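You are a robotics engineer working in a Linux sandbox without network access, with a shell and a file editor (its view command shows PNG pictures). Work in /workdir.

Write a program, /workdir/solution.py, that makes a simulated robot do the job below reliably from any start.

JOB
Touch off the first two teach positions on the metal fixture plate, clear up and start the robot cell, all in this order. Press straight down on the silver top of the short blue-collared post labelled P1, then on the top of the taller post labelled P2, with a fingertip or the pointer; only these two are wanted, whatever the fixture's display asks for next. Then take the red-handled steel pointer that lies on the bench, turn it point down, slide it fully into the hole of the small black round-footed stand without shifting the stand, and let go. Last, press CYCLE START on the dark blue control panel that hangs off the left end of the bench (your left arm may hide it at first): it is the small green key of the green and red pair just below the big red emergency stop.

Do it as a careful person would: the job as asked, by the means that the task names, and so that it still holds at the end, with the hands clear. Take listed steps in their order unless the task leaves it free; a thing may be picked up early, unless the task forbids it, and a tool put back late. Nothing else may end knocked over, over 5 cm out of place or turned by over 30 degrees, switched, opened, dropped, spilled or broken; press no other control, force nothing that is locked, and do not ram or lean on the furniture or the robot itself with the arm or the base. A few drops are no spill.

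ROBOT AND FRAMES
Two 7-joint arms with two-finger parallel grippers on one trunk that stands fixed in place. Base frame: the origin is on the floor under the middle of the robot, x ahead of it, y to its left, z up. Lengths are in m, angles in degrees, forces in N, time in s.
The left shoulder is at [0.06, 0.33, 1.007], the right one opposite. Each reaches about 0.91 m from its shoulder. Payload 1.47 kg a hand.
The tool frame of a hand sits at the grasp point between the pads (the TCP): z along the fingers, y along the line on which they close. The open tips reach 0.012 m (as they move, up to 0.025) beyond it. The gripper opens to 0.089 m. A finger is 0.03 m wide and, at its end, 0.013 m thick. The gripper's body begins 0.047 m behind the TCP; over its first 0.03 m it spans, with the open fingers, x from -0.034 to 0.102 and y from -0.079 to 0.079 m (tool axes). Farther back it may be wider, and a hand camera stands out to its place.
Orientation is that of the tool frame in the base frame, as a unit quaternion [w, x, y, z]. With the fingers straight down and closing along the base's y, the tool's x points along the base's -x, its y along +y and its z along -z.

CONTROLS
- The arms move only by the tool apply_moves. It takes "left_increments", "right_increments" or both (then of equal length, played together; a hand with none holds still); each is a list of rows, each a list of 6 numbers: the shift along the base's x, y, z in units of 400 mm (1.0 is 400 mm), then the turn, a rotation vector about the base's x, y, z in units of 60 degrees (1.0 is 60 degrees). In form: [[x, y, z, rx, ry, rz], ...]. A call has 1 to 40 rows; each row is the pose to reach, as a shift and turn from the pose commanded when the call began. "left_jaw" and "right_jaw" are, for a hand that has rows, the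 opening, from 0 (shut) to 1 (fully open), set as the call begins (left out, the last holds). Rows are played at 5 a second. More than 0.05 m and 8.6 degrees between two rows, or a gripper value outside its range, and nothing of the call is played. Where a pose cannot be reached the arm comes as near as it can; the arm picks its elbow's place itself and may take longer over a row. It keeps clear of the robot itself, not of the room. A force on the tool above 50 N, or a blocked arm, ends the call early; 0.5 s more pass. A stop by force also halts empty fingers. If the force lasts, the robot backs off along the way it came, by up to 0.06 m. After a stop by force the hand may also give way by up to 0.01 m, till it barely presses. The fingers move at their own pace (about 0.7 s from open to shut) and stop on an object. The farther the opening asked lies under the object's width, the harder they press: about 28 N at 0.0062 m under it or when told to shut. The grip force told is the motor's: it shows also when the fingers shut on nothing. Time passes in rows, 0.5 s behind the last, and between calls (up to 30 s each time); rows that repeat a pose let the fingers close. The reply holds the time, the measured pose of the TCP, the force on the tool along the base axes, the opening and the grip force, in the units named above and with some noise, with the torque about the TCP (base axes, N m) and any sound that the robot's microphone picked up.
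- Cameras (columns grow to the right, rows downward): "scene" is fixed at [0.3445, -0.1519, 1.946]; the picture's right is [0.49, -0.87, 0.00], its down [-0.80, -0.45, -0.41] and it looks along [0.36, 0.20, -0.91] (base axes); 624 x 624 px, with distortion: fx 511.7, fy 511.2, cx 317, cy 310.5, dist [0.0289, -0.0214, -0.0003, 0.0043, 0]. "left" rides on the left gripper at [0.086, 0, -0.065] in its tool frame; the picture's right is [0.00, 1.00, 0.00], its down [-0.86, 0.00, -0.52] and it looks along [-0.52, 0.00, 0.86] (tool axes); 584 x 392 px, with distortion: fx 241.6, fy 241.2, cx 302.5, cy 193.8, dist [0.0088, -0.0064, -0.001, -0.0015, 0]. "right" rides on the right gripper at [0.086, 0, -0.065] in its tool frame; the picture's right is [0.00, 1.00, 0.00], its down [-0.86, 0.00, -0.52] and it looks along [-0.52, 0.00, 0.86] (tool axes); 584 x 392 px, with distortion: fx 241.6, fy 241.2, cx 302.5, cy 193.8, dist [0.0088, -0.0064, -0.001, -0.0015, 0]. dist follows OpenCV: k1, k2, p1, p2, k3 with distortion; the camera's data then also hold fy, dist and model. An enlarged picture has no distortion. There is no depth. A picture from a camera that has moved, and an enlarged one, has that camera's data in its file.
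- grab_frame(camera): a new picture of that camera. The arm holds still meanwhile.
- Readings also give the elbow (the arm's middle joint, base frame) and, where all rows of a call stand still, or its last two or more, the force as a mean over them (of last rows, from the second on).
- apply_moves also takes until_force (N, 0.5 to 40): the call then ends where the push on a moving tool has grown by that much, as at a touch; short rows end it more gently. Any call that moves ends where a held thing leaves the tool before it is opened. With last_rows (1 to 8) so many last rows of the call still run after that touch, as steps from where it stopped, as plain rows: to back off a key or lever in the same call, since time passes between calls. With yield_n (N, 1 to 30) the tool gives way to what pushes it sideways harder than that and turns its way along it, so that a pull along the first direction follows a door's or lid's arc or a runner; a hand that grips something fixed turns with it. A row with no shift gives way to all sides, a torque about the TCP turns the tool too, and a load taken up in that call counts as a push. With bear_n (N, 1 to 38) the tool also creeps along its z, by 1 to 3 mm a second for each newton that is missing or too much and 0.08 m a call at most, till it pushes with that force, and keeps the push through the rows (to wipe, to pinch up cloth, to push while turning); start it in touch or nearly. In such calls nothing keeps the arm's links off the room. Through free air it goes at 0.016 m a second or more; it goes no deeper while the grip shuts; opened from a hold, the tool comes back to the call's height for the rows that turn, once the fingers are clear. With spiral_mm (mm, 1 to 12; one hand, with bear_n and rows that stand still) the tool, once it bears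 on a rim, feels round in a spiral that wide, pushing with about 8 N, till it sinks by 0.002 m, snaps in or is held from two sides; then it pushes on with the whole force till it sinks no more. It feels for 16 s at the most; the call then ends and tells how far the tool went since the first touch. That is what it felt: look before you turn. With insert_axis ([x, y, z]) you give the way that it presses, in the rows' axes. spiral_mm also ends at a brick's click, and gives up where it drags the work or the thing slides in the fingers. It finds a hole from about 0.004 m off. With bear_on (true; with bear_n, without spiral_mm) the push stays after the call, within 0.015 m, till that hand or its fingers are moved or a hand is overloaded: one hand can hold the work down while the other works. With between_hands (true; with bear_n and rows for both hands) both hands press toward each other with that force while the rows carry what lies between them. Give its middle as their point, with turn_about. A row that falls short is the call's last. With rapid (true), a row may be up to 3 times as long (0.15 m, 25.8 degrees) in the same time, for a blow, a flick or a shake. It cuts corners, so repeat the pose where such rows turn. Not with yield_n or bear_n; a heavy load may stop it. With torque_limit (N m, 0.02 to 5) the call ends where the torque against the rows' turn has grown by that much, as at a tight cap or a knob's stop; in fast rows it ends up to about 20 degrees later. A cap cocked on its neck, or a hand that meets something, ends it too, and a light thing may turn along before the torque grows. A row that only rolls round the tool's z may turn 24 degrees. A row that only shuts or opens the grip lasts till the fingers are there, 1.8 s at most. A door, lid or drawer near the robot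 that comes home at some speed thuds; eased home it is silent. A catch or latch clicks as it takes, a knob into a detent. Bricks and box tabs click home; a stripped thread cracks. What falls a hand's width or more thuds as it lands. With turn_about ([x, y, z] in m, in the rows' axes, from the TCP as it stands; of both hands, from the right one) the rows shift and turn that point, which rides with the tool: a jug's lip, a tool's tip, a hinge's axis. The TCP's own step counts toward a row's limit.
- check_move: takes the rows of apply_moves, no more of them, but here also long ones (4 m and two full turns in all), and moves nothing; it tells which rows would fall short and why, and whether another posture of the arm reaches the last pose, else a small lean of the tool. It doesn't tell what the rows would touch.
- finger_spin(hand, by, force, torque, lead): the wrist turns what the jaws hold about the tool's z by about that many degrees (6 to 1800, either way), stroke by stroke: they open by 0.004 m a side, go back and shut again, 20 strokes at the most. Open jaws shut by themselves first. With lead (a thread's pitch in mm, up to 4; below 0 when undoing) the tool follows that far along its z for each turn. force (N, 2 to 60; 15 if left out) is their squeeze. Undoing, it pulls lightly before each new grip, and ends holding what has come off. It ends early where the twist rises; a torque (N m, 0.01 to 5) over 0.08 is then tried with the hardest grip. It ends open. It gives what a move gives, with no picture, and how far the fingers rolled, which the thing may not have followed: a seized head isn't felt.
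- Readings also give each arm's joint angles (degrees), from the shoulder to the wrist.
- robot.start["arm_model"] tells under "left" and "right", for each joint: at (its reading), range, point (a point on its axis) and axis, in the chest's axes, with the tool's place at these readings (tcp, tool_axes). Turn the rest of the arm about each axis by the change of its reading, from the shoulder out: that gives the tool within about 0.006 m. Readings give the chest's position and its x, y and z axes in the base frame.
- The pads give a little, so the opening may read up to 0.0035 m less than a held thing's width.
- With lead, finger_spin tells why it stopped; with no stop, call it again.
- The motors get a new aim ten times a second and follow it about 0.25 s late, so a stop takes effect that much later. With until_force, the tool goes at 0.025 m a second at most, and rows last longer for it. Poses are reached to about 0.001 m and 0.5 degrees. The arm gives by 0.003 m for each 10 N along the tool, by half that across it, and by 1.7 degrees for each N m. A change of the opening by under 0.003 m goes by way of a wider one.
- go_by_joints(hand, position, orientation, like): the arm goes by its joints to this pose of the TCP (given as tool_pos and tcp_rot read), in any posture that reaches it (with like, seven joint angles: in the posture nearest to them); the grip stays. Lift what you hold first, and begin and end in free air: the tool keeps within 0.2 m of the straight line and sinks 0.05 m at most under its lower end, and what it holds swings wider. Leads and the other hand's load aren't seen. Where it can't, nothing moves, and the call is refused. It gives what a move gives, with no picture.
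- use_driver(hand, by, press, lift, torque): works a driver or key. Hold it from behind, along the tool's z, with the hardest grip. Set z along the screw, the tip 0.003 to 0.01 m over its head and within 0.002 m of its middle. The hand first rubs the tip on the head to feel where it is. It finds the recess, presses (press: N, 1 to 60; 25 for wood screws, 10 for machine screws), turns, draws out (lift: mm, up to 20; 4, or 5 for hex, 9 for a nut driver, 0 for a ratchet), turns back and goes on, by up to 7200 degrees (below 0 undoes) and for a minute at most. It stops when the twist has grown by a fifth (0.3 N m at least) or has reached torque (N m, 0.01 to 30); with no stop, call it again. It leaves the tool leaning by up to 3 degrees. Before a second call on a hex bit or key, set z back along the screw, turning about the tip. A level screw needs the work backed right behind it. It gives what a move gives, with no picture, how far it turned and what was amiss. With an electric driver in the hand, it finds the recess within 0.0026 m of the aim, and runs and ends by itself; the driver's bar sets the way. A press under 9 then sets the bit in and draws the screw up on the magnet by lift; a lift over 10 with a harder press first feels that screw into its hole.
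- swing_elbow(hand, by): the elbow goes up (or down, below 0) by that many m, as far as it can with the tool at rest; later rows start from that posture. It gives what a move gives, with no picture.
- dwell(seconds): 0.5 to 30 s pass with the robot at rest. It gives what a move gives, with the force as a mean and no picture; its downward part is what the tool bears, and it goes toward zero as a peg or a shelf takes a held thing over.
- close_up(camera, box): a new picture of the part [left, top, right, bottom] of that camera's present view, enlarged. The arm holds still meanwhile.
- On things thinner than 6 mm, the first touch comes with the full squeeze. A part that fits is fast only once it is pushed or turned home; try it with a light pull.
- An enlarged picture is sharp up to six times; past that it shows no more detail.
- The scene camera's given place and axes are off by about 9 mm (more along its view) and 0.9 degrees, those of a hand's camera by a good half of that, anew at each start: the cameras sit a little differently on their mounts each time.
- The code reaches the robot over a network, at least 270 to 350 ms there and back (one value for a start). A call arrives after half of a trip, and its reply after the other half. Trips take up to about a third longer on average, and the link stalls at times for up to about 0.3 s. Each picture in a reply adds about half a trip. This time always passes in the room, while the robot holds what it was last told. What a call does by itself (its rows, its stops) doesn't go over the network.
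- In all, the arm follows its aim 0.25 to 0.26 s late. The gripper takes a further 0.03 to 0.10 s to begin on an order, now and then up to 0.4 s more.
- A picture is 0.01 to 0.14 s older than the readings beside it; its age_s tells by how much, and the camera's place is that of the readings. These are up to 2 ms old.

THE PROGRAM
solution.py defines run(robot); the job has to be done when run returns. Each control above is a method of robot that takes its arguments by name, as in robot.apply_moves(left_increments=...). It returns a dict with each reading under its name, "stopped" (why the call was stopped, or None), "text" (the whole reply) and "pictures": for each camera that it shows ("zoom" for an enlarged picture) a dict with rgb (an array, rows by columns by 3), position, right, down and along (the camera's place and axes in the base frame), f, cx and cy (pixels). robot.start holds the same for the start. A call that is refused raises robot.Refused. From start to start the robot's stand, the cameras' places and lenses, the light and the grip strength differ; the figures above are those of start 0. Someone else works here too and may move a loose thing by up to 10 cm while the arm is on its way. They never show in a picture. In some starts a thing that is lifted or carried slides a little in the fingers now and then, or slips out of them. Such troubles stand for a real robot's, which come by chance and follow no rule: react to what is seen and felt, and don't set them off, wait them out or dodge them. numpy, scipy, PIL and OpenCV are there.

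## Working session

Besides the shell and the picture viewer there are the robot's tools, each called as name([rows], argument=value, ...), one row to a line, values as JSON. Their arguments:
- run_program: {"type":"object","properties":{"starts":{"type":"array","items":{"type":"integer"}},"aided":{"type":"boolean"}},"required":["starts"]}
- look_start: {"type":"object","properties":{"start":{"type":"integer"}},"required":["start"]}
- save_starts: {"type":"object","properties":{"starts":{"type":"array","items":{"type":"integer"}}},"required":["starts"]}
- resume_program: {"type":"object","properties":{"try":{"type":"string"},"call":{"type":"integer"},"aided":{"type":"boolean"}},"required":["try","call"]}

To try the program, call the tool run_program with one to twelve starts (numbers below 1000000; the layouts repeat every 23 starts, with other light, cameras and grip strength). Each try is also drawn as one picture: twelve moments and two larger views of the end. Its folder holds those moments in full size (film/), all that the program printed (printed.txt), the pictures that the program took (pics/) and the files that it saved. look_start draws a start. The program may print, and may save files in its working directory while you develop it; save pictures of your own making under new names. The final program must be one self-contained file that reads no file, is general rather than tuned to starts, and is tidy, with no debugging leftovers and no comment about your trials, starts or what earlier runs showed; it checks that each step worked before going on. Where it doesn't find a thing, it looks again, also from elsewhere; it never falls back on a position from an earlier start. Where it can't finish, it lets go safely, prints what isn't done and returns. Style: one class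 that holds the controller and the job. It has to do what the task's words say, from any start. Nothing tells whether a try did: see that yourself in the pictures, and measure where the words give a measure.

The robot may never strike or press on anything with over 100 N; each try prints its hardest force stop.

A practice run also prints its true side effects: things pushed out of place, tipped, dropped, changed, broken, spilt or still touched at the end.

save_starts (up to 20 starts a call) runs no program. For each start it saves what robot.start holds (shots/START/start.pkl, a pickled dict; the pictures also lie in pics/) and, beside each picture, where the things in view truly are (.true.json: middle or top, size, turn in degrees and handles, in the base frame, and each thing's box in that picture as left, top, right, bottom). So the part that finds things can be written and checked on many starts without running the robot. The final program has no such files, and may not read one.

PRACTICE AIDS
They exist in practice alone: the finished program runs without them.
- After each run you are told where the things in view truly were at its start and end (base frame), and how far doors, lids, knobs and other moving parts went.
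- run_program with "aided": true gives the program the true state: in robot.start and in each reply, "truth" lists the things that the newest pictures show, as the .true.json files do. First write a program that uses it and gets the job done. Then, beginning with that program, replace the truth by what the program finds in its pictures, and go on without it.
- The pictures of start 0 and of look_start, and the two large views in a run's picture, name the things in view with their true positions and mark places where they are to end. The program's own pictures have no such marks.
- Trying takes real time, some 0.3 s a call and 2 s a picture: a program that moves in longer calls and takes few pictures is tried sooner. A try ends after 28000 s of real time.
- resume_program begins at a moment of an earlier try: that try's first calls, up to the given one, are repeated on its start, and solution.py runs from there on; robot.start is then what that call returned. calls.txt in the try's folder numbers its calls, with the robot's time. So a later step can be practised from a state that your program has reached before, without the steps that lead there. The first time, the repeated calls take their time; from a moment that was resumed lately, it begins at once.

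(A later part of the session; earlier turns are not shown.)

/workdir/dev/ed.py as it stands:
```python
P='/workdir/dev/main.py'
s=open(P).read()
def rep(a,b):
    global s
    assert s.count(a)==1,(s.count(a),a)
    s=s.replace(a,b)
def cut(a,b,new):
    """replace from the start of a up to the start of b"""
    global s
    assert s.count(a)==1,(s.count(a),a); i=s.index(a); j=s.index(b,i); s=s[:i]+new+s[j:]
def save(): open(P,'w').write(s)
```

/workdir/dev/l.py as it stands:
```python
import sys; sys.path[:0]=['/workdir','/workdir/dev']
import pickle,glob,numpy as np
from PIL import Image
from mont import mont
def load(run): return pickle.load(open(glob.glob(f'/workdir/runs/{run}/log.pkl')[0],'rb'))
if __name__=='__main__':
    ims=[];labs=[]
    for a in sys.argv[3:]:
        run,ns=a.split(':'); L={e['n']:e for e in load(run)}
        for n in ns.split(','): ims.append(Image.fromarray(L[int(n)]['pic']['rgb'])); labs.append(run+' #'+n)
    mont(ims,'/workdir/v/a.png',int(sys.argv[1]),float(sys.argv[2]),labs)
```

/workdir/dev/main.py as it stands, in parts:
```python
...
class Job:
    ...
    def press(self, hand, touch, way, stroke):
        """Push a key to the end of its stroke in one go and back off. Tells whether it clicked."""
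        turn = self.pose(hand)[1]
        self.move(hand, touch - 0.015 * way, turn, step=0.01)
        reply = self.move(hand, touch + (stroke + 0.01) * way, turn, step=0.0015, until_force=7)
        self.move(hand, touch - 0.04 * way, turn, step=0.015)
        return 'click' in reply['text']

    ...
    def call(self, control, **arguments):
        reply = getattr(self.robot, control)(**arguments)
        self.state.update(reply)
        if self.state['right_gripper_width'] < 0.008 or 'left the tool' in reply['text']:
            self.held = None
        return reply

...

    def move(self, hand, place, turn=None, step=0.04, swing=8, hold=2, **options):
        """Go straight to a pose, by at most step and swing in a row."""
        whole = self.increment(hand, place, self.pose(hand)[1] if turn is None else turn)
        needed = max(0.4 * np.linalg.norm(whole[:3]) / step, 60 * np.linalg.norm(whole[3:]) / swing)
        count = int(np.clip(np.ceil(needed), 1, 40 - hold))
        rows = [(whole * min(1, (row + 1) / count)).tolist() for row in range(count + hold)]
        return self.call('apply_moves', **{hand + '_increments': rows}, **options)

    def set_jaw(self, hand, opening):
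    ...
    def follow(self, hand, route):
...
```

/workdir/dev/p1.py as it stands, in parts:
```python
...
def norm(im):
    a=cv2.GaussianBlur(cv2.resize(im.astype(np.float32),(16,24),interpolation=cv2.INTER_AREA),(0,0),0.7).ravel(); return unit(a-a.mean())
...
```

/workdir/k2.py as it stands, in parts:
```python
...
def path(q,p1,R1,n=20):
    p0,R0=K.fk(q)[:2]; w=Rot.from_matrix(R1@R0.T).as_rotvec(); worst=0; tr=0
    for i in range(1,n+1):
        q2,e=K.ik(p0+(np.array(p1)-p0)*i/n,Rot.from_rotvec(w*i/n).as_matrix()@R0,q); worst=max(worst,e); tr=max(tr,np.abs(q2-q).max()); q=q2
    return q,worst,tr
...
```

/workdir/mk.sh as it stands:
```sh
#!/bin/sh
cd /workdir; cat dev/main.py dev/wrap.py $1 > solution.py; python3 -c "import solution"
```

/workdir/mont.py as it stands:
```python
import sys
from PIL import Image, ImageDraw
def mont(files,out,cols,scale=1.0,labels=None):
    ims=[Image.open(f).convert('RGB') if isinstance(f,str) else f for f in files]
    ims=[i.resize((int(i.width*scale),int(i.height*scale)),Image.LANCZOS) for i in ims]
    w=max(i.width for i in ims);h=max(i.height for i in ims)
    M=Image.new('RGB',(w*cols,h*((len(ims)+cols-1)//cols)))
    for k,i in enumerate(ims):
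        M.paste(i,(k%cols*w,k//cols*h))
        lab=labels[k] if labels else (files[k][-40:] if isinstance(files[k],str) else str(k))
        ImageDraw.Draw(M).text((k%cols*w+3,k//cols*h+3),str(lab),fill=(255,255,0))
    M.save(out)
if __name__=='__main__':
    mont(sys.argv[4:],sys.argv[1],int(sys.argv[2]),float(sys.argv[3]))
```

run_program(starts=[9,12,13,14,15,16,17,18], aided=true)

```text
start 9: the program ran to its end; ended at 226 s after 152 calls; force stops 0; side effects: none; picture: runs/013_start9/film.png
truly, at the start (base frame, m): touch pad one middle [0.645, -0.24, 0.921], slid to -0.0 (shut 0.0, open 0.005); touch pad two middle [0.785, -0.25, 1.021], slid to -0.0 (shut 0.0, open 0.005); teach pointer middle [0.48, -0.243, 0.859], turned 0.0 degrees; pointer stand top [0.65, -0.1, 0.854], turned -90.0 degrees; cycle start key middle [0.88, 0.274, 1.118], slid to -0.0 (shut 0.0, open 0.002); fixture key middle [0.587, -0.34, 0.941], turned -3.0 degrees; fixture key switch middle [0.601, -0.34, 0.941], turned to 90.0 degrees (shut 0.0, open 90.0); plain spare fixture key middle [0.571, -0.339, 0.909], turned to 0.0 degrees (shut 0.0, open 80.0)
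truly, at the end (base frame, m): touch pad one middle [0.645, -0.24, 0.921], slid to -0.0 (shut 0.0, open 0.005); touch pad two middle [0.785, -0.25, 1.021], slid to -0.0 (shut 0.0, open 0.005); teach pointer middle [0.647, -0.099, 0.926], turned 87.0 degrees; pointer stand top [0.65, -0.1, 0.854], turned -90.0 degrees; cycle start key middle [0.88, 0.274, 1.118], slid to -0.0 (shut 0.0, open 0.002); control emergency stop middle [0.845, 0.27, 1.192], slid to 0.0 (shut 0.0, open 0.006); setup key ring middle [0.884, 0.372, 1.089], turned to 0.0 degrees (shut 0.0, open 360.0); black spare setup key middle [0.884, 0.372, 1.07], turned to -0.0 degrees (shut 0.0, open 80.0); setup key middle [0.899, 0.365, 1.1], turned -116.0 degrees; cycle stop key middle [0.868, 0.249, 1.118], slid to -0.0 (shut 0.0, open 0.002); setup key switch middle [0.911, 0.359, 1.1], turned to -0.0 degrees (shut 0.0, open 90.0); count zero key middle [0.908, 0.331, 1.15], slid to -0.0 (shut 0.0, open 0.002); alarm off button middle [0.888, 0.299, 1.04], slid to -0.0 (shut 0.0, open 0.004); lower out button middle [0.903, 0.33, 1.04], slid to -0.0 (shut 0.0, open 0.004); reset key middle [0.905, 0.325, 1.195], slid to -0.0 (shut 0.0, open 0.002); feed stop key middle [0.92, 0.356, 1.15], slid to -0.0 (shut 0.0, open 0.002)
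truly, parts that move: touch pad one slides from 0 (shut) to 5 (open) mm: -0 at the start, -0 to 3.8 on the way, -0 at the end; touch pad two slides from 0 (shut) to 5 (open) mm: -0 at the start, -0 to 4 on the way, -0 at the end; cycle start key slides from 0 (shut) to 2 (open) mm: -0 at the start, -0 to 1.4 on the way, -0 at the end; fixture key switch turns from 0 (shut) to 90 (open) degrees: 90 at the start, 90 to 90 on the way, 90 at the end; plain spare fixture key turns from 0 (shut) to 80 (open) degrees: 0 at the start, 0 to 0 on the way, 0 at the end; control emergency stop slides from 0 (shut) to 6 (open) mm: 0 at the start, 0 to 0 on the way, 0 at the end; cycle stop key slides from 0 (shut) to 2 (open) mm: -0 at the start, -0 to -0 on the way, -0 at the end; del key slides from 0 (shut) to 2 (open) mm: -0 at the start, -0 to -0 on the way, -0 at the end
Done: P1 and P2 touched off, pointer in its stand, CYCLE START pressed.
calls 120 t 226.1

start 12: the program ran to its end; ended at 192 s after 137 calls; force stops 0; side effects: none; picture: runs/013_start12/film.png
truly, at the start (base frame, m): touch pad one middle [0.645, -0.24, 0.921], slid to -0.0 (shut 0.0, open 0.005); touch pad two middle [0.785, -0.25, 1.021], slid to -0.0 (shut 0.0, open 0.005); teach pointer middle [0.48, -0.243, 0.859], turned 0.0 degrees; pointer stand top [0.65, -0.1, 0.854], turned -90.0 degrees; fixture key middle [0.587, -0.34, 0.941], turned -3.0 degrees; fixture key switch middle [0.601, -0.34, 0.941], turned to 90.0 degrees (shut 0.0, open 90.0); plain spare fixture key middle [0.571, -0.339, 0.909], turned to 0.0 degrees (shut 0.0, open 80.0)
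truly, at the end (base frame, m): touch pad one middle [0.645, -0.24, 0.921], slid to -0.0 (shut 0.0, open 0.005); touch pad two middle [0.785, -0.25, 1.021], slid to -0.0 (shut 0.0, open 0.005); teach pointer middle [0.649, -0.1, 0.926], turned 60.0 degrees; pointer stand top [0.65, -0.1, 0.854], turned -90.0 degrees; cycle start key middle [0.88, 0.274, 1.118], slid to -0.0 (shut 0.0, open 0.002); setup key ring middle [0.884, 0.372, 1.089], turned to 0.0 degrees (shut 0.0, open 360.0); control emergency stop middle [0.845, 0.27, 1.192], slid to 0.0 (shut 0.0, open 0.006); black spare setup key middle [0.884, 0.372, 1.07], turned to -0.0 degrees (shut 0.0, open 80.0); setup key middle [0.899, 0.365, 1.1], turned -116.0 degrees; cycle stop key middle [0.868, 0.249, 1.118], slid to -0.0 (shut 0.0, open 0.002); setup key switch middle [0.911, 0.359, 1.1], turned to -0.0 degrees (shut 0.0, open 90.0); alarm off button middle [0.888, 0.299, 1.04], slid to -0.0 (shut 0.0, open 0.004); count zero key middle [0.908, 0.331, 1.15], slid to -0.0 (shut 0.0, open 0.002); lower out button middle [0.903, 0.33, 1.04], slid to -0.0 (shut 0.0, open 0.004); reset key middle [0.905, 0.325, 1.195], slid to -0.0 (shut 0.0, open 0.002); feed stop key middle [0.92, 0.356, 1.15], slid to -0.0 (shut 0.0, open 0.002)
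truly, parts that move: touch pad one slides from 0 (shut) to 5 (open) mm: -0 at the start, -0 to 4 on the way, -0 at the end; touch pad two slides from 0 (shut) to 5 (open) mm: -0 at the start, -0 to 3.5 on the way, -0 at the end; fixture key switch turns from 0 (shut) to 90 (open) degrees: 90 at the start, 90 to 90 on the way, 90 at the end; plain spare fixture key turns from 0 (shut) to 80 (open) degrees: 0 at the start, 0 to 0 on the way, 0 at the end; control emergency stop slides from 0 (shut) to 6 (open) mm: 0 at the start, 0 to 0 on the way, 0 at the end; del key slides from 0 (shut) to 2 (open) mm: -0 at the start, -0 to -0 on the way, -0 at the end; letter u key slides from 0 (shut) to 2 (open) mm: -0 at the start, -0 to -0 on the way, -0 at the end; black spare setup key turns from 0 (shut) to 80 (open) degrees: -0 at the start, -0 to -0 on the way, -0 at the end
Done: P1 and P2 touched off, pointer in its stand, CYCLE START pressed.
calls 106 t 192.1

start 13: the program ran to its end; ended at 197 s after 130 calls; force stops 0; side effects: none; picture: runs/013_start13/film.png
truly, at the start (base frame, m): touch pad one middle [0.595, -0.29, 0.921], slid to -0.0 (shut 0.0, open 0.005); touch pad two middle [0.735, -0.3, 1.021], slid to -0.0 (shut 0.0, open 0.005); teach pointer middle [0.43, -0.293, 0.859], turned 0.0 degrees; pointer stand top [0.6, -0.15, 0.854], turned -90.0 degrees; fixture key middle [0.537, -0.39, 0.941], turned -3.0 degrees; fixture key switch middle [0.551, -0.39, 0.941], turned to 90.0 degrees (shut 0.0, open 90.0); plain spare fixture key middle [0.521, -0.389, 0.909], turned to 0.0 degrees (shut 0.0, open 80.0)
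truly, at the end (base frame, m): touch pad one middle [0.595, -0.29, 0.921], slid to -0.0 (shut 0.0, open 0.005); touch pad two middle [0.735, -0.3, 1.021], slid to -0.0 (shut 0.0, open 0.005); teach pointer middle [0.599, -0.153, 0.926], turned 63.0 degrees; pointer stand top [0.6, -0.15, 0.854], turned -90.0 degrees; cycle start key middle [0.83, 0.224, 1.118], slid to -0.0 (shut 0.0, open 0.002); setup key ring middle [0.834, 0.322, 1.089], turned to 0.0 degrees (shut 0.0, open 360.0); control emergency stop middle [0.795, 0.22, 1.192], slid to 0.0 (shut 0.0, open 0.006); black spare setup key middle [0.834, 0.322, 1.07], turned to -0.0 degrees (shut 0.0, open 80.0); setup key middle [0.849, 0.315, 1.1], turned -116.0 degrees; cycle stop key middle [0.818, 0.199, 1.118], slid to -0.0 (shut 0.0, open 0.002); setup key switch middle [0.861, 0.309, 1.1], turned to -0.0 degrees (shut 0.0, open 90.0); count zero key middle [0.858, 0.281, 1.15], slid to -0.0 (shut 0.0, open 0.002); alarm off button middle [0.838, 0.249, 1.04], slid to -0.0 (shut 0.0, open 0.004); lower out button middle [0.853, 0.28, 1.04], slid to -0.0 (shut 0.0, open 0.004); reset key middle [0.855, 0.275, 1.195], slid to -0.0 (shut 0.0, open 0.002); feed stop key middle [0.87, 0.306, 1.15], slid to -0.0 (shut 0.0, open 0.002)
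truly, parts that move: touch pad one slides from 0 (shut) to 5 (open) mm: -0 at the start, -0 to 4 on the way, -0 at the end; touch pad two slides from 0 (shut) to 5 (open) mm: -0 at the start, -0 to 4 on the way, -0 at the end; fixture key switch turns from 0 (shut) to 90 (open) degrees: 90 at the start, 90 to 90 on the way, 90 at the end; plain spare fixture key turns from 0 (shut) to 80 (open) degrees: 0 at the start, 0 to 0 on the way, 0 at the end; control emergency stop slides from 0 (shut) to 6 (open) mm: 0 at the start, 0 to 0 on the way, 0 at the end; cycle stop key slides from 0 (shut) to 2 (open) mm: -0 at the start, -0 to -0 on the way, -0 at the end; del key slides from 0 (shut) to 2 (open) mm: -0 at the start, -0 to -0 on the way, -0 at the end; = key slides from 0 (shut) to 2 (open) mm: -0 at the start, -0 to -0 on the way, -0 at the end
Done: P1 and P2 touched off, pointer in its stand, CYCLE START pressed.
calls 105 t 196.9

start 14: the program ran to its end; ended at 197 s after 132 calls; force stops 0; side effects: none; picture: runs/013_start14/film.png
truly, at the start (base frame, m): touch pad one middle [0.595, -0.24, 0.921], slid to -0.0 (shut 0.0, open 0.005); touch pad two middle [0.735, -0.25, 1.021], slid to -0.0 (shut 0.0, open 0.005); teach pointer middle [0.43, -0.243, 0.859], turned 0.0 degrees; pointer stand top [0.6, -0.1, 0.854], turned -90.0 degrees; cycle start key middle [0.83, 0.274, 1.118], slid to -0.0 (shut 0.0, open 0.002)
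truly, at the end (base frame, m): touch pad one middle [0.595, -0.24, 0.921], slid to -0.0 (shut 0.0, open 0.005); touch pad two middle [0.735, -0.25, 1.021], slid to -0.0 (shut 0.0, open 0.005); teach pointer middle [0.597, -0.099, 0.926], turned 61.0 degrees; pointer stand top [0.6, -0.1, 0.854], turned -90.0 degrees; cycle start key middle [0.83, 0.274, 1.118], slid to -0.0 (shut 0.0, open 0.002); setup key ring middle [0.834, 0.372, 1.089], turned to 0.0 degrees (shut 0.0, open 360.0); control emergency stop middle [0.795, 0.27, 1.192], slid to 0.0 (shut 0.0, open 0.006); black spare setup key middle [0.834, 0.372, 1.07], turned to -0.0 degrees (shut 0.0, open 80.0); setup key middle [0.849, 0.365, 1.1], turned -116.0 degrees; cycle stop key middle [0.818, 0.249, 1.118], slid to -0.0 (shut 0.0, open 0.002); setup key switch middle [0.861, 0.359, 1.1], turned to -0.0 degrees (shut 0.0, open 90.0); count zero key middle [0.858, 0.331, 1.15], slid to -0.0 (shut 0.0, open 0.002); alarm off button middle [0.838, 0.299, 1.04], slid to -0.0 (shut 0.0, open 0.004); lower out button middle [0.853, 0.33, 1.04], slid to -0.0 (shut 0.0, open 0.004); reset key middle [0.855, 0.325, 1.195], slid to -0.0 (shut 0.0, open 0.002); feed stop key middle [0.87, 0.356, 1.15], slid to -0.0 (shut 0.0, open 0.002)
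truly, parts that move: touch pad one slides from 0 (shut) to 5 (open) mm: -0 at the start, -0 to 3.8 on the way, -0 at the end; touch pad two slides from 0 (shut) to 5 (open) mm: -0 at the start, -0 to 3.9 on the way, -0 at the end; cycle start key slides from 0 (shut) to 2 (open) mm: -0 at the start, -0 to 1.3 on the way, -0 at the end; control emergency stop slides from 0 (shut) to 6 (open) mm: 0 at the start, 0 to 0 on the way, 0 at the end; del key slides from 0 (shut) to 2 (open) mm: -0 at the start, -0 to -0 on the way, -0 at the end; letter u key slides from 0 (shut) to 2 (open) mm: -0 at the start, -0 to -0 on the way, -0 at the end; = key slides from 0 (shut) to 2 (open) mm: -0 at the start, -0 to -0 on the way, -0 at the end; black spare setup key turns from 0 (shut) to 80 (open) degrees: -0 at the start, -0 to -0 on the way, -0 at the end
Done: P1 and P2 touched off, pointer in its stand, CYCLE START pressed.
calls 107 t 197.1

start 15: the program ran to its end; ended at 199 s after 132 calls; force stops 0; side effects: none; picture: runs/013_start15/film.png
truly, at the start (base frame, m): touch pad one middle [0.595, -0.29, 0.921], slid to -0.0 (shut 0.0, open 0.005); touch pad two middle [0.735, -0.3, 1.021], slid to -0.0 (shut 0.0, open 0.005); teach pointer middle [0.43, -0.292, 0.859], turned 0.0 degrees; pointer stand top [0.6, -0.15, 0.854], turned -90.0 degrees; cycle start key middle [0.83, 0.224, 1.118], slid to -0.0 (shut 0.0, open 0.002); control emergency stop middle [0.795, 0.221, 1.192], slid to 0.0 (shut 0.0, open 0.006); letter u key middle [0.818, 0.199, 1.348], slid to -0.0 (shut 0.0, open 0.002); del key middle [0.823, 0.21, 1.297], slid to -0.0 (shut 0.0, open 0.002); = key middle [0.823, 0.21, 1.324], slid to -0.0 (shut 0.0,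 open 0.002); letter n key middle [0.818, 0.199, 1.372], slid to -0.0 (shut 0.0, open 0.002); cycle stop key middle [0.818, 0.199, 1.118], slid to -0.0 (shut 0.0, open 0.002); letter g key middle [0.818, 0.199, 1.396], slid to -0.0 (shut 0.0, open 0.002); fixture key middle [0.537, -0.39, 0.941], turned -3.0 degrees; letter t key middle [0.829, 0.222, 1.348], slid to -0.0 (shut 0.0, open 0.002); letter z key middle [0.834, 0.233, 1.324], slid to -0.0 (shut 0.0, open 0.002); letter m key middle [0.829, 0.222, 1.372], slid to -0.0 (shut 0.0, open 0.002)
truly, at the end (base frame, m): touch pad one middle [0.595, -0.29, 0.921], slid to -0.0 (shut 0.0, open 0.005); touch pad two middle [0.735, -0.3, 1.021], slid to -0.0 (shut 0.0, open 0.005); teach pointer middle [0.602, -0.147, 0.926], turned 59.0 degrees; pointer stand top [0.6, -0.15, 0.854], turned -90.0 degrees; cycle start key middle [0.83, 0.224, 1.118], slid to -0.0 (shut 0.0, open 0.002); setup key ring middle [0.834, 0.323, 1.089], turned to 0.0 degrees (shut 0.0, open 360.0); control emergency stop middle [0.795, 0.221, 1.192], slid to 0.0 (shut 0.0, open 0.006); black spare setup key middle [0.834, 0.323, 1.07], turned to -0.0 degrees (shut 0.0, open 80.0); setup key middle [0.849, 0.315, 1.1], turned -116.0 degrees; cycle stop key middle [0.818, 0.199, 1.118], slid to -0.0 (shut 0.0, open 0.002); setup key switch middle [0.861, 0.31, 1.1], turned to -0.0 degrees (shut 0.0, open 90.0); count zero key middle [0.858, 0.281, 1.15], slid to -0.0 (shut 0.0, open 0.002); alarm off button middle [0.838, 0.25, 1.04], slid to -0.0 (shut 0.0, open 0.004); lower out button middle [0.853, 0.281, 1.04], slid to -0.0 (shut 0.0, open 0.004); reset key middle [0.855, 0.275, 1.195], slid to -0.0 (shut 0.0, open 0.002); feed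 stop key middle [0.87, 0.307, 1.15], slid to -0.0 (shut 0.0, open 0.002)
truly, parts that move: touch pad one slides from 0 (shut) to 5 (open) mm: -0 at the start, -0 to 4 on the way, -0 at the end; touch pad two slides from 0 (shut) to 5 (open) mm: -0 at the start, -0 to 3.7 on the way, -0 at the end; cycle start key slides from 0 (shut) to 2 (open) mm: -0 at the start, -0 to 1.5 on the way, -0 at the end; control emergency stop slides from 0 (shut) to 6 (open) mm: 0 at the start, 0 to 0 on the way, 0 at the end; letter u key slides from 0 (shut) to 2 (open) mm: -0 at the start, -0 to -0 on the way, -0 at the end; del key slides from 0 (shut) to 2 (open) mm: -0 at the start, -0 to -0 on the way, -0 at the end; = key slides from 0 (shut) to 2 (open) mm: -0 at the start, -0 to -0 on the way, -0 at the end; letter n key slides from 0 (shut) to 2 (open) mm: -0 at the start, -0 to -0 on the way, -0 at the end
Done: P1 and P2 touched off, pointer in its stand, CYCLE START pressed.
calls 107 t 198.6

start 16: the program ran to its end; ended at 194 s after 130 calls; force stops 0; side effects: none; picture: runs/013_start16/film.png
truly, at the start (base frame, m): touch pad one middle [0.595, -0.24, 0.921], slid to -0.0 (shut 0.0, open 0.005); touch pad two middle [0.735, -0.25, 1.021], slid to -0.0 (shut 0.0, open 0.005); teach pointer middle [0.43, -0.242, 0.859], turned 0.0 degrees; pointer stand top [0.6, -0.1, 0.854], turned -90.0 degrees; cycle start key middle [0.83, 0.274, 1.118], slid to -0.0 (shut 0.0, open 0.002); fixture key middle [0.537, -0.34, 0.941], turned -3.0 degrees; fixture key switch middle [0.551, -0.34, 0.941], turned to 90.0 degrees (shut 0.0, open 90.0); plain spare fixture key middle [0.521, -0.339, 0.909], turned to 0.0 degrees (shut 0.0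, open 80.0); touch pad three middle [0.635, -0.34, 0.961], slid to -0.0 (shut 0.0, open 0.005)
truly, at the end (base frame, m): touch pad one middle [0.595, -0.24, 0.921], slid to -0.0 (shut 0.0, open 0.005); touch pad two middle [0.735, -0.25, 1.021], slid to -0.0 (shut 0.0, open 0.005); teach pointer middle [0.597, -0.099, 0.926], turned 60.0 degrees; pointer stand top [0.6, -0.1, 0.854], turned -90.0 degrees; cycle start key middle [0.83, 0.274, 1.118], slid to -0.0 (shut 0.0, open 0.002); setup key ring middle [0.834, 0.373, 1.089], turned to 0.0 degrees (shut 0.0, open 360.0); control emergency stop middle [0.795, 0.271, 1.192], slid to 0.0 (shut 0.0, open 0.006); black spare setup key middle [0.834, 0.373, 1.07], turned to -0.0 degrees (shut 0.0, open 80.0); setup key middle [0.849, 0.365, 1.1], turned -116.0 degrees; cycle stop key middle [0.818, 0.249, 1.118], slid to -0.0 (shut 0.0, open 0.002); setup key switch middle [0.861, 0.36, 1.1], turned to -0.0 degrees (shut 0.0, open 90.0); alarm off button middle [0.838, 0.3, 1.04], slid to -0.0 (shut 0.0, open 0.004); count zero key middle [0.858, 0.331, 1.15], slid to -0.0 (shut 0.0, open 0.002); lower out button middle [0.853, 0.331, 1.04], slid to -0.0 (shut 0.0, open 0.004); reset key middle [0.855, 0.325, 1.195], slid to -0.0 (shut 0.0, open 0.002); feed stop key middle [0.87, 0.357, 1.15], slid to -0.0 (shut 0.0, open 0.002)
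truly, parts that move: touch pad one slides from 0 (shut) to 5 (open) mm: -0 at the start, -0 to 3.9 on the way, -0 at the end; touch pad two slides from 0 (shut) to 5 (open) mm: -0 at the start, -0 to 3.6 on the way, -0 at the end; cycle start key slides from 0 (shut) to 2 (open) mm: -0 at the start, -0 to 1.4 on the way, -0 at the end; fixture key switch turns from 0 (shut) to 90 (open) degrees: 90 at the start, 90 to 90 on the way, 90 at the end; plain spare fixture key turns from 0 (shut) to 80 (open) degrees: 0 at the start, 0 to 0 on the way, 0 at the end; touch pad three slides from 0 (shut) to 5 (open) mm: -0 at the start, -0 to -0 on the way, -0 at the end; control emergency stop slides from 0 (shut) to 6 (open) mm: 0 at the start, 0 to 0 on the way, 0 at the end; del key slides from 0 (shut) to 2 (open) mm: -0 at the start, -0 to -0 on the way, -0 at the end
Done: P1 and P2 touched off, pointer in its stand, CYCLE START pressed.
calls 105 t 193.9

start 17: the program ran to its end; ended at 194 s after 131 calls; force stops 0; side effects: none; picture: runs/013_start17/film.png
truly, at the start (base frame, m): touch pad one middle [0.595, -0.24, 0.921], slid to -0.0 (shut 0.0, open 0.005); touch pad two middle [0.735, -0.25, 1.021], slid to -0.0 (shut 0.0, open 0.005); teach pointer middle [0.43, -0.243, 0.859], turned 0.0 degrees; pointer stand top [0.6, -0.1, 0.854], turned -90.0 degrees; cycle start key middle [0.83, 0.274, 1.118], slid to -0.0 (shut 0.0, open 0.002)
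truly, at the end (base frame, m): touch pad one middle [0.595, -0.24, 0.921], slid to -0.0 (shut 0.0, open 0.005); touch pad two middle [0.735, -0.25, 1.021], slid to -0.0 (shut 0.0, open 0.005); teach pointer middle [0.598, -0.098, 0.927], turned 60.0 degrees; pointer stand top [0.6, -0.1, 0.854], turned -90.0 degrees; cycle start key middle [0.83, 0.274, 1.118], slid to -0.0 (shut 0.0, open 0.002); setup key ring middle [0.834, 0.372, 1.089], turned to 0.0 degrees (shut 0.0, open 360.0); control emergency stop middle [0.795, 0.27, 1.192], slid to 0.0 (shut 0.0, open 0.006); black spare setup key middle [0.834, 0.372, 1.07], turned to -0.0 degrees (shut 0.0, open 80.0); setup key middle [0.849, 0.365, 1.1], turned -116.0 degrees; cycle stop key middle [0.818, 0.249, 1.118], slid to -0.0 (shut 0.0, open 0.002); setup key switch middle [0.861, 0.359, 1.1], turned to -0.0 degrees (shut 0.0, open 90.0); count zero key middle [0.858, 0.331, 1.15], slid to -0.0 (shut 0.0, open 0.002); alarm off button middle [0.838, 0.299, 1.04], slid to -0.0 (shut 0.0, open 0.004); lower out button middle [0.853, 0.33, 1.04], slid to -0.0 (shut 0.0, open 0.004); reset key middle [0.855, 0.325, 1.195], slid to -0.0 (shut 0.0, open 0.002); feed stop key middle [0.87, 0.356, 1.15], slid to -0.0 (shut 0.0, open 0.002)
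truly, parts that move: touch pad one slides from 0 (shut) to 5 (open) mm: -0 at the start, -0 to 3.9 on the way, -0 at the end; touch pad two slides from 0 (shut) to 5 (open) mm: -0 at the start, -0 to 4 on the way, -0 at the end; cycle start key slides from 0 (shut) to 2 (open) mm: -0 at the start, -0 to 1.4 on the way, -0 at the end; control emergency stop slides from 0 (shut) to 6 (open) mm: 0 at the start, 0 to 0 on the way, 0 at the end; cycle stop key slides from 0 (shut) to 2 (open) mm: -0 at the start, -0 to -0 on the way, -0 at the end; del key slides from 0 (shut) to 2 (open) mm: -0 at the start, -0 to -0 on the way, -0 at the end; letter u key slides from 0 (shut) to 2 (open) mm: -0 at the start, -0 to -0 on the way, -0 at the end; = key slides from 0 (shut) to 2 (open) mm: -0 at the start, -0 to -0 on the way, -0 at the end
Done: P1 and P2 touched off, pointer in its stand, CYCLE START pressed.
calls 106 t 194.2

start 18: the program ran to its end; ended at 220 s after 144 calls; force stops 0; side effects: none; picture: runs/013_start18/film.png
truly, at the start (base frame, m): touch pad one middle [0.595, -0.24, 0.921], slid to -0.0 (shut 0.0, open 0.005); touch pad two middle [0.735, -0.25, 1.021], slid to -0.0 (shut 0.0, open 0.005); teach pointer middle [0.43, -0.243, 0.859], turned 0.0 degrees; pointer stand top [0.6, -0.1, 0.854], turned -90.0 degrees; cycle start key middle [0.83, 0.274, 1.118], slid to -0.0 (shut 0.0, open 0.002); fixture key middle [0.537, -0.34, 0.941], turned -3.0 degrees; fixture key switch middle [0.551, -0.34, 0.941], turned to 90.0 degrees (shut 0.0, open 90.0); plain spare fixture key middle [0.521, -0.339, 0.909], turned to 0.0 degrees (shut 0.0, open 80.0); touch pad three middle [0.635, -0.34, 0.961], slid to -0.0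 (shut 0.0, open 0.005)
truly, at the end (base frame, m): touch pad one middle [0.595, -0.24, 0.921], slid to -0.0 (shut 0.0, open 0.005); touch pad two middle [0.735, -0.25, 1.021], slid to -0.0 (shut 0.0, open 0.005); teach pointer middle [0.603, -0.102, 0.926], turned 59.0 degrees; pointer stand top [0.6, -0.1, 0.854], turned -90.0 degrees; cycle start key middle [0.83, 0.274, 1.118], slid to -0.0 (shut 0.0, open 0.002); setup key ring middle [0.834, 0.372, 1.089], turned to 0.0 degrees (shut 0.0, open 360.0); control emergency stop middle [0.795, 0.27, 1.192], slid to 0.0 (shut 0.0, open 0.006); black spare setup key middle [0.834, 0.372, 1.07], turned to -0.0 degrees (shut 0.0, open 80.0); setup key middle [0.849, 0.365, 1.1], turned -116.0 degrees; cycle stop key middle [0.818, 0.249, 1.118], slid to -0.0 (shut 0.0, open 0.002); setup key switch middle [0.861, 0.359, 1.1], turned to -0.0 degrees (shut 0.0, open 90.0); alarm off button middle [0.838, 0.299, 1.04], slid to -0.0 (shut 0.0, open 0.004); count zero key middle [0.858, 0.331, 1.15], slid to -0.0 (shut 0.0, open 0.002); lower out button middle [0.853, 0.33, 1.04], slid to -0.0 (shut 0.0, open 0.004); reset key middle [0.855, 0.325, 1.195], slid to -0.0 (shut 0.0, open 0.002); feed stop key middle [0.87, 0.356, 1.15], slid to -0.0 (shut 0.0, open 0.002)
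truly, parts that move: touch pad one slides from 0 (shut) to 5 (open) mm: -0 at the start, -0 to 3.6 on the way, -0 at the end; touch pad two slides from 0 (shut) to 5 (open) mm: -0 at the start, -0 to 3.9 on the way, -0 at the end; cycle start key slides from 0 (shut) to 2 (open) mm: -0 at the start, -0 to 1.3 on the way, -0 at the end; fixture key switch turns from 0 (shut) to 90 (open) degrees: 90 at the start, 90 to 90 on the way, 90 at the end; plain spare fixture key turns from 0 (shut) to 80 (open) degrees: 0 at the start, 0 to 0 on the way, 0 at the end; touch pad three slides from 0 (shut) to 5 (open) mm: -0 at the start, -0 to -0 on the way, -0 at the end; control emergency stop slides from 0 (shut) to 6 (open) mm: 0 at the start, 0 to 0 on the way, 0 at the end; cycle stop key slides from 0 (shut) to 2 (open) mm: -0 at the start, -0 to -0 on the way, -0 at the end
Done: P1 and P2 touched off, pointer in its stand, CYCLE START pressed.
calls 118 t 220.3
```

```bash
cd /workdir; python3 dev/sm.py 013
```

```text
013_start12 106 F6 prT prT msF A((40,1,0.038),T) pickT mhT mhT hovT inT STT prT | Done:
013_start13 105 F5 prT prT A((40,1,0.038),T) pickT mhT mhT hovT inT STT prT | Done:
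013_start14 107 F3 prT prT A((40,1,0.038),T) pickT mhT mhT hovT inT STT prT | Done:
013_start15 107 F3 prT prT A((40,1,0.038),T) pickT mhT mhT hovT inT STT prT | Done:
013_start16 105 F4 prT prT A((40,1,0.038),T) pickT mhT mhT hovT inT STT prT | Done:
013_start17 106 F5 prT prT A((40,1,0.038),T) pickT mhT mhT hovT inT STT prT | Done:
013_start18 118 F5 prT prT A((40,1,0.038),T) LOST#58 STOP#58 pickT A((40,1,0.038),T) pickT mhT mhT hovT inT STT prT | Done:
013_start9 120 F3 prT prT msF A((40,1,0.038),T) pickT A((40,1,0.038),T) pickT mhT mhT hovT inT STT prT | Done:
```

```bash
cd /workdir; python3 - <<'E'
import sys; sys.path[:0]=['dev']
from ed import *
rep('''        reply = self.move(hand, touch + (stroke + 0.01) * way, turn, step=0.0015, until_force=7)
''','''        reply = self.move(hand, touch + (stroke + 0.01) * way, turn, step=0.0015, hold=0,
                          after=[0.002 * way] * 4, until_force=7, last_rows=4)
''')
rep('''swing=8, hold=2, **options):
        """Go straight to a pose, by at most step and swing in a row."""''','''swing=8, hold=2, after=(), **options):
        """Go straight to a pose, by at most step and swing in a row.

        hold rows rest at the pose; after lists shifts from it for the rows that follow.
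        """''')
rep('''        count = int(np.clip(np.ceil(needed), 1, 40 - hold))
        rows = [(whole * min(1, (row + 1) / count)).tolist() for row in range(count + hold)]
        return self.call('apply_moves', **{hand + '_increments': rows}, **options)
''','''        count = int(np.clip(np.ceil(needed), 1, 40 - hold - len(after)))
        rows = [whole * min(1, (row + 1) / count) for row in range(count + hold)]
        rows += [whole + np.r_[shift / 0.4, 0, 0, 0] for shift in after]
        return self.call('apply_moves', **{hand + '_increments': np.array(rows).tolist()}, **options)
''')
save()
E
./mk.sh; for r in 013_start9 013_start18; do sed -n '/^ pick_up/,/=pick_up/p' runs/$r/trace.txt | grep "#\|=spot\|=pick" | grep -v close_up | head -13 | cut -c1-150;  grep -A7 -m1 "^ insert" runs/$r/trace.txt | grep "#"| cut -c1-150; done
```

```text
    #52 t102 apply_moves r [0.4504, -0.2374, 1.0542] F[0.6, -0.5, 0.0] w0.0362 el1.28 j7 -34
    #53 t104 apply_moves r [0.4801, -0.277, 0.9275] F[0.5, -0.4, -0.7] w0.0362 el1.27 j7 -102
  #54 t104 grab_frame TRUE [0.48, -0.243, 0.859] 0.0
  =spot_pointer ([0.4795, -0.3145, 0.8583],[0.0072, 1.0, 0.0])
  #56 t107 apply_moves r [0.4795, -0.2758, 0.9124] F[-0.2, 0.1, 0.0] w0.0362 el1.26 j7 -102
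  #57 t110 apply_moves r [0.4803, -0.2764, 0.886] F[-0.9, -0.4, -1.1] w0.0362 el1.25 j7 -104
  #58 t112 apply_moves r [0.4798, -0.276, 0.8787] F[-0.3, -0.1, 0.1] w0.0362 el1.25 j7 -104 STOP stopped in row 8 (right hand): the force on the tool 
  #59 t114 apply_moves r [0.4793, -0.2764, 0.8802] F[0.6, 0.0, -0.4] w0.0362 el1.25 j7 -104
  #60 t116 apply_moves r [0.4793, -0.2764, 0.8802] F[0.7, -0.1, 0.6] w0.0 el1.25 j7 -104
  #61 t118 apply_moves r [0.4793, -0.2764, 0.8802] F[0.4, -0.2, -0.2] w0.036 el1.25 j7 -104
  #62 t121 apply_moves r [0.4798, -0.2773, 0.9285] F[0.6, 1.2, 0.2] w0.036 el1.26 j7 -101
 =pick_up True
    #65 t125 apply_moves r [0.4786, -0.2152, 0.9274] F[0.0, 0.6, 0.6] w0.036 el1.27 j7 -96
   #74 t143 apply_moves r [0.4704, -0.143, 0.962] F[0.6, -0.4, -1.2] w0.0173 el1.29 j7 -75
   #75 t146 apply_moves r [0.4602, -0.0688, 0.9963] F[-0.3, 0.4, -1.6] w0.0173 el1.30 j7 -66
    #49 t95 apply_moves r [0.4244, -0.2379, 1.0534] F[1.2, -0.4, 0.3] w0.0361 el1.25 j7 -20
    #50 t97 apply_moves r [0.4322, -0.2763, 0.9255] F[0.4, 0.4, 0.0] w0.0361 el1.17 j7 -77
  #51 t97 grab_frame TRUE [0.43, -0.243, 0.859] 0.0
  =spot_pointer ([0.4295, -0.3151, 0.858],[0.004, 1.0, -0.0])
  #53 t100 apply_moves r [0.4281, -0.2762, 0.9137] F[0.5, 0.4, 0.2] w0.0361 el1.18 j7 -77
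  #54 t103 apply_moves r [0.4302, -0.2777, 0.8859] F[-0.2, 0.3, -1.2] w0.0361 el1.17 j7 -79
  #55 t106 apply_moves r [0.43, -0.2782, 0.8785] F[0.6, -0.3, 0.2] w0.0361 el1.17 j7 -80 STOP stopped in row 8 (right hand): the force on the tool cha
  #56 t107 apply_moves r [0.4295, -0.276, 0.8811] F[-1.0, -0.3, -0.4] w0.0361 el1.17 j7 -79
  #57 t110 apply_moves r [0.4296, -0.276, 0.8811] F[0.0, 0.0, 0.7] w0.0181 el1.17 j7 -79
  #58 t112 apply_moves r [0.4293, -0.2776, 0.9273] F[0.2, -0.8, 0.2] w0.0 el1.18 j7 -77 STOP stopped in row 6 (right hand): the held thing left the to
 =pick_up True
    #62 t118 apply_moves r [0.4318, -0.2796, 0.9272] F[-0.4, 0.5, 0.1] w0.0358 el1.18 j7 -76
  #63 t118 grab_frame TRUE [0.435, -0.245, 0.859] -3.0
   #71 t136 apply_moves r [0.4215, -0.1636, 0.9616] F[-0.6, 0.8, -0.8] w0.018 el1.26 j7 -61
   #72 t139 apply_moves r [0.4103, -0.0499, 0.9982] F[-0.7, 0.5, -1.9] w0.018 el1.30 j7 -62
```

run_program(starts=[19,20], aided=true)

```text
start 19: the program ran to its end; ended at 201 s after 130 calls; force stops 0; side effects: none; picture: runs/014_start19/film.png
truly, at the start (base frame, m): touch pad one middle [0.595, -0.24, 0.921], slid to -0.0 (shut 0.0, open 0.005); touch pad two middle [0.735, -0.25, 1.021], slid to -0.0 (shut 0.0, open 0.005); teach pointer middle [0.43, -0.242, 0.859], turned 0.0 degrees; pointer stand top [0.6, -0.1, 0.854], turned -90.0 degrees; cycle start key middle [0.83, 0.274, 1.118], slid to -0.0 (shut 0.0, open 0.002)
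truly, at the end (base frame, m): touch pad one middle [0.595, -0.24, 0.921], slid to -0.0 (shut 0.0, open 0.005); touch pad two middle [0.735, -0.25, 1.021], slid to -0.0 (shut 0.0, open 0.005); teach pointer middle [0.599, -0.098, 0.926], turned 60.0 degrees; pointer stand top [0.6, -0.1, 0.854], turned -90.0 degrees; cycle start key middle [0.83, 0.274, 1.118], slid to -0.0 (shut 0.0, open 0.002); setup key ring middle [0.834, 0.373, 1.089], turned to 0.0 degrees (shut 0.0, open 360.0); control emergency stop middle [0.795, 0.271, 1.192], slid to 0.0 (shut 0.0, open 0.006); black spare setup key middle [0.834, 0.373, 1.07], turned to -0.0 degrees (shut 0.0, open 80.0); setup key middle [0.849, 0.365, 1.1], turned -116.0 degrees; cycle stop key middle [0.818, 0.249, 1.118], slid to -0.0 (shut 0.0, open 0.002); setup key switch middle [0.861, 0.36, 1.1], turned to -0.0 degrees (shut 0.0, open 90.0); alarm off button middle [0.838, 0.3, 1.04], slid to -0.0 (shut 0.0, open 0.004); count zero key middle [0.858, 0.331, 1.15], slid to -0.0 (shut 0.0, open 0.002); lower out button middle [0.853, 0.331, 1.04], slid to -0.0 (shut 0.0, open 0.004); reset key middle [0.855, 0.325, 1.195], slid to -0.0 (shut 0.0, open 0.002); feed stop key middle [0.87, 0.357, 1.15], slid to -0.0 (shut 0.0, open 0.002)
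truly, parts that move: touch pad one slides from 0 (shut) to 5 (open) mm: -0 at the start, -0 to 5 on the way, -0 at the end; touch pad two slides from 0 (shut) to 5 (open) mm: -0 at the start, -0 to 5 on the way, -0 at the end; cycle start key slides from 0 (shut) to 2 (open) mm: -0 at the start, -0 to 1.6 on the way, -0 at the end; control emergency stop slides from 0 (shut) to 6 (open) mm: 0 at the start, 0 to 0 on the way, 0 at the end; cycle stop key slides from 0 (shut) to 2 (open) mm: -0 at the start, -0 to -0 on the way, -0 at the end; del key slides from 0 (shut) to 2 (open) mm: -0 at the start, -0 to -0 on the way, -0 at the end; letter u key slides from 0 (shut) to 2 (open) mm: -0 at the start, -0 to -0 on the way, -0 at the end; = key slides from 0 (shut) to 2 (open) mm: -0 at the start, -0 to -0 on the way, -0 at the end
Done: P1 and P2 touched off, pointer in its stand, CYCLE START pressed.
calls 105 t 200.9

start 20: the program ran to its end; ended at 196 s after 130 calls; force stops 0; side effects: none; picture: runs/014_start20/film.png
truly, at the start (base frame, m): touch pad one middle [0.595, -0.24, 0.921], slid to -0.0 (shut 0.0, open 0.005); touch pad two middle [0.735, -0.25, 1.021], slid to -0.0 (shut 0.0, open 0.005); teach pointer middle [0.43, -0.243, 0.859], turned 0.0 degrees; pointer stand top [0.6, -0.1, 0.854], turned -90.0 degrees; cycle start key middle [0.83, 0.274, 1.118], slid to -0.0 (shut 0.0, open 0.002); fixture key middle [0.537, -0.34, 0.941], turned -3.0 degrees; fixture key switch middle [0.551, -0.34, 0.941], turned to 90.0 degrees (shut 0.0, open 90.0); plain spare fixture key middle [0.521, -0.339, 0.909], turned to 0.0 degrees (shut 0.0, open 80.0)
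truly, at the end (base frame, m): touch pad one middle [0.595, -0.24, 0.921], slid to -0.0 (shut 0.0, open 0.005); touch pad two middle [0.735, -0.25, 1.021], slid to -0.0 (shut 0.0, open 0.005); teach pointer middle [0.6, -0.098, 0.926], turned 59.0 degrees; pointer stand top [0.6, -0.1, 0.854], turned -90.0 degrees; cycle start key middle [0.83, 0.274, 1.118], slid to -0.0 (shut 0.0, open 0.002); setup key ring middle [0.834, 0.372, 1.089], turned to 0.0 degrees (shut 0.0, open 360.0); control emergency stop middle [0.795, 0.27, 1.192], slid to 0.0 (shut 0.0, open 0.006); black spare setup key middle [0.834, 0.372, 1.07], turned to -0.0 degrees (shut 0.0, open 80.0); setup key middle [0.849, 0.365, 1.1], turned -116.0 degrees; cycle stop key middle [0.818, 0.249, 1.118], slid to -0.0 (shut 0.0, open 0.002); setup key switch middle [0.861, 0.359, 1.1], turned to -0.0 degrees (shut 0.0, open 90.0); count zero key middle [0.858, 0.331, 1.15], slid to -0.0 (shut 0.0, open 0.002); alarm off button middle [0.838, 0.299, 1.04], slid to -0.0 (shut 0.0, open 0.004); lower out button middle [0.853, 0.33, 1.04], slid to -0.0 (shut 0.0, open 0.004); reset key middle [0.855, 0.325, 1.195], slid to -0.0 (shut 0.0, open 0.002); feed stop key middle [0.87, 0.356, 1.15], slid to -0.0 (shut 0.0, open 0.002)
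truly, parts that move: touch pad one slides from 0 (shut) to 5 (open) mm: -0 at the start, -0 to 5 on the way, -0 at the end; touch pad two slides from 0 (shut) to 5 (open) mm: -0 at the start, -0 to 5 on the way, -0 at the end; cycle start key slides from 0 (shut) to 2 (open) mm: -0 at the start, -0 to 1.6 on the way, -0 at the end; fixture key switch turns from 0 (shut) to 90 (open) degrees: 90 at the start, 90 to 90 on the way, 90 at the end; plain spare fixture key turns from 0 (shut) to 80 (open) degrees: 0 at the start, 0 to 0 on the way, 0 at the end; control emergency stop slides from 0 (shut) to 6 (open) mm: 0 at the start, 0 to 0 on the way, 0 at the end; cycle stop key slides from 0 (shut) to 2 (open) mm: -0 at the start, -0 to -0 on the way, -0 at the end; del key slides from 0 (shut) to 2 (open) mm: -0 at the start, -0 to -0 on the way, -0 at the end
Done: P1 and P2 touched off, pointer in its stand, CYCLE START pressed.
calls 105 t 195.5
```

```bash
cd /workdir; python3 dev/sm.py 014; grep -h -A3 " press " runs/014*/trace.txt | grep "#" | cut -c1-160
```

```text
014_start19 105 F5 prT prT A((40,1,0.038),T) pickT mhT mhT hovT inT STT prT | Done:
014_start20 105 F7 prT prT A((40,1,0.038),T) pickT mhT mhT hovT inT STT prT | Done:
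  #30 t55 apply_moves r [0.5945, -0.2399, 0.9642] F[-0.1, -0.6, 0.0] w0.0002 el1.28 j7 -79
  #31 t61 apply_moves r [0.5959, -0.2395, 0.9443] F[-1.2, -0.5, 5.2] w0.0002 el1.28 j7 -79 <click>
  #32 t63 apply_moves r [0.5941, -0.2401, 0.9863] F[0.2, 0.8, 0.5] w0.0002 el1.28 j7 -79
  #36 t72 apply_moves r [0.7297, -0.2488, 1.0612] F[0.4, 0.8, -0.2] w0.0002 el1.21 j7 -81
  #37 t77 apply_moves r [0.7299, -0.2494, 1.0449] F[0.3, -0.6, 3.9] w0.0002 el1.22 j7 -81 <click>
  #38 t79 apply_moves r [0.7296, -0.2502, 1.0849] F[1.1, 0.4, 0.3] w0.0002 el1.20 j7 -82
  #102 t192 apply_moves l [0.7968, 0.2916, 1.1174] F[-0.2, 0.8, 0.8] w0.0 el1.09 j7 -89
  #103 t197 apply_moves l [0.8083, 0.2862, 1.1174] F[-3.9, 1.9, -0.5] w0.0 el1.10 j7 -89 <click>
  #104 t199 apply_moves l [0.7773, 0.3013, 1.1165] F[0.7, 0.0, -0.1] w0.0 el1.10 j7 -88
  #30 t53 apply_moves r [0.5956, -0.239, 0.9638] F[0.2, -0.1, 0.0] w0.0001 el1.28 j7 -87
  #31 t58 apply_moves r [0.5963, -0.2385, 0.9443] F[-1.5, -0.7, 4.3] w0.0001 el1.28 j7 -88 <click>
  #32 t60 apply_moves r [0.5943, -0.2406, 0.9869] F[-0.3, 0.2, 0.7] w0.0001 el1.28 j7 -87
  #36 t69 apply_moves r [0.7306, -0.2496, 1.0637] F[1.1, -0.1, 0.5] w0.0001 el1.20 j7 -91
  #37 t75 apply_moves r [0.7299, -0.2504, 1.0449] F[-0.8, 0.1, 3.3] w0.0001 el1.21 j7 -92 <click>
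  #38 t76 apply_moves r [0.7297, -0.2494, 1.0858] F[-0.2, 0.6, 0.0] w0.0001 el1.19 j7 -90
  #102 t186 apply_moves l [0.7937, 0.2951, 1.1189] F[-0.1, 0.5, -0.8] w0.0 el1.11 j7 -84
  #103 t191 apply_moves l [0.8089, 0.2875, 1.1187] F[-5.8, 2.8, -0.9] w0.0 el1.10 j7 -84 <click>
  #104 t193 apply_moves l [0.7735, 0.3027, 1.1177] F[0.6, -0.2, -0.6] w0.0 el1.11 j7 -83
```

```bash
cd /workdir; cat > dev/st.py <<'E'
"""belief against truth in traced aided runs"""
from rp import *
for pat in sys.argv[1:]:
  for r in sorted(glob.glob(f'/workdir/runs/{pat}*')):
    L=load(r.split('/')[-1]); o=[]; prev=None
    tr=lambda e,name,key:([t for t in e['state'].get('truth',[]) if t['name']==name and key in t] or [None])[0]
    for e in L:
        h=e['held']
        if h is not None and prev is not None and (h[0] is not prev[0]) and np.abs(h[0]-prev[0]).max()>0:
            d=h[0]-prev[0]; o.append('d(%.1f,%.0f°,tip %.1f)'%(1000*d@prev[1],np.degrees(np.arccos(min(1,h[1]@prev[1]))),1000*np.linalg.norm(d+.145*(h[1]-prev[1]))))
        prev=h
    S=[tr(e,'pointer stand','top') for e in L]; S=[np.array(t['top'])-[0,0,.004] for t in S if t]
    E=[e for e in L if 'slide_in' in e['stack'] and 'pic' in e]
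    if E and S:
        e=E[-1]; t=tr(e,'teach pointer','centre')
        o.append('stand err %s moved %.0f'%((1000*(e['stand']-S[-1])).round(1),1000*np.linalg.norm(S[-1]-S[0])))
        if t: o.append('ptr %s'%(1000*(np.array(t['centre'])-S[-1])).round())
    print(r[-11:],' '.join(o))
E
python3 dev/st.py 011 013 014
```

```text
011_start10 d(1.5,0°,tip 1.7) d(-0.0,0°,tip 0.4) stand err [ 0.4 -0.8 -1.2] moved 0 ptr [ 0.  0. 76.]
011_start11 d(1.1,0°,tip 1.7) d(0.1,0°,tip 0.7) stand err [-0.3 -0.5 -0.7] moved 0 ptr [ 0.  0. 76.]
/011_start2 d(0.4,0°,tip 1.2) d(-0.2,0°,tip 0.6) stand err [ 0.1 -0.4  0. ] moved 0 ptr [ 0. -1. 76.]
/011_start7 d(0.5,0°,tip 2.2) d(-0.2,0°,tip 0.9) stand err [ 0.8  0.8 -1.1] moved 0 ptr [-1.  1. 76.]
/011_start8 d(1.2,0°,tip 1.2) d(0.1,0°,tip 0.7) stand err [ 0.4 -0.6 -0.9] moved 0 ptr [ 0.  0. 76.]
/011_start9 d(0.6,0°,tip 1.6) d(-0.1,0°,tip 1.0) stand err [ 0.5  0.8 -0.5] moved 0 ptr [ 0.  1. 76.]
013_start12 d(0.3,0°,tip 0.6) d(0.5,0°,tip 0.7) stand err [-0.1 -0.2 -0. ] moved 0 ptr [-1.  0. 76.]
013_start13 d(0.1,0°,tip 1.1) d(1.0,1°,tip 1.7) stand err [-0.3  0.8  0.5] moved 0 ptr [ 0.  1. 76.]
013_start14 d(0.5,0°,tip 2.0) d(0.3,0°,tip 0.6) stand err [-0.5 -0.2 -0.1] moved 0 ptr [ 0.  0. 76.]
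013_start15 d(0.4,0°,tip 0.7) d(0.4,0°,tip 0.4) stand err [ 0.1 -0.  -0. ] moved 0 ptr [-1. -1. 76.]
013_start16 d(0.5,0°,tip 2.2) d(-0.4,0°,tip 0.8) stand err [-0.7  0.6  0.2] moved 0 ptr [-1.  0. 76.]
013_start17 d(1.6,0°,tip 1.9) d(-0.7,0°,tip 1.1) stand err [0.1 0.5 0.2] moved 0 ptr [ 0.  0. 76.]
013_start18 d(0.6,0°,tip 1.0) d(-0.9,0°,tip 1.0) stand err [-0.2 -0.1  0.3] moved 0 ptr [-1.  2. 76.]
/013_start9 d(1.1,0°,tip 1.1) d(-0.1,0°,tip 0.7) stand err [ 0.7 -0.1 -0.8] moved 0 ptr [ 0.  0. 76.]
014_start19 d(1.1,1°,tip 1.7) d(0.1,0°,tip 0.5) stand err [ 1.3 -1.  -1. ] moved 0 ptr [-1.  2. 76.]
014_start20 d(-0.5,0°,tip 0.9) d(0.0,0°,tip 0.7) stand err [ 1.2  0.2 -0.1] moved 0 ptr [ 0.  2. 76.]
```

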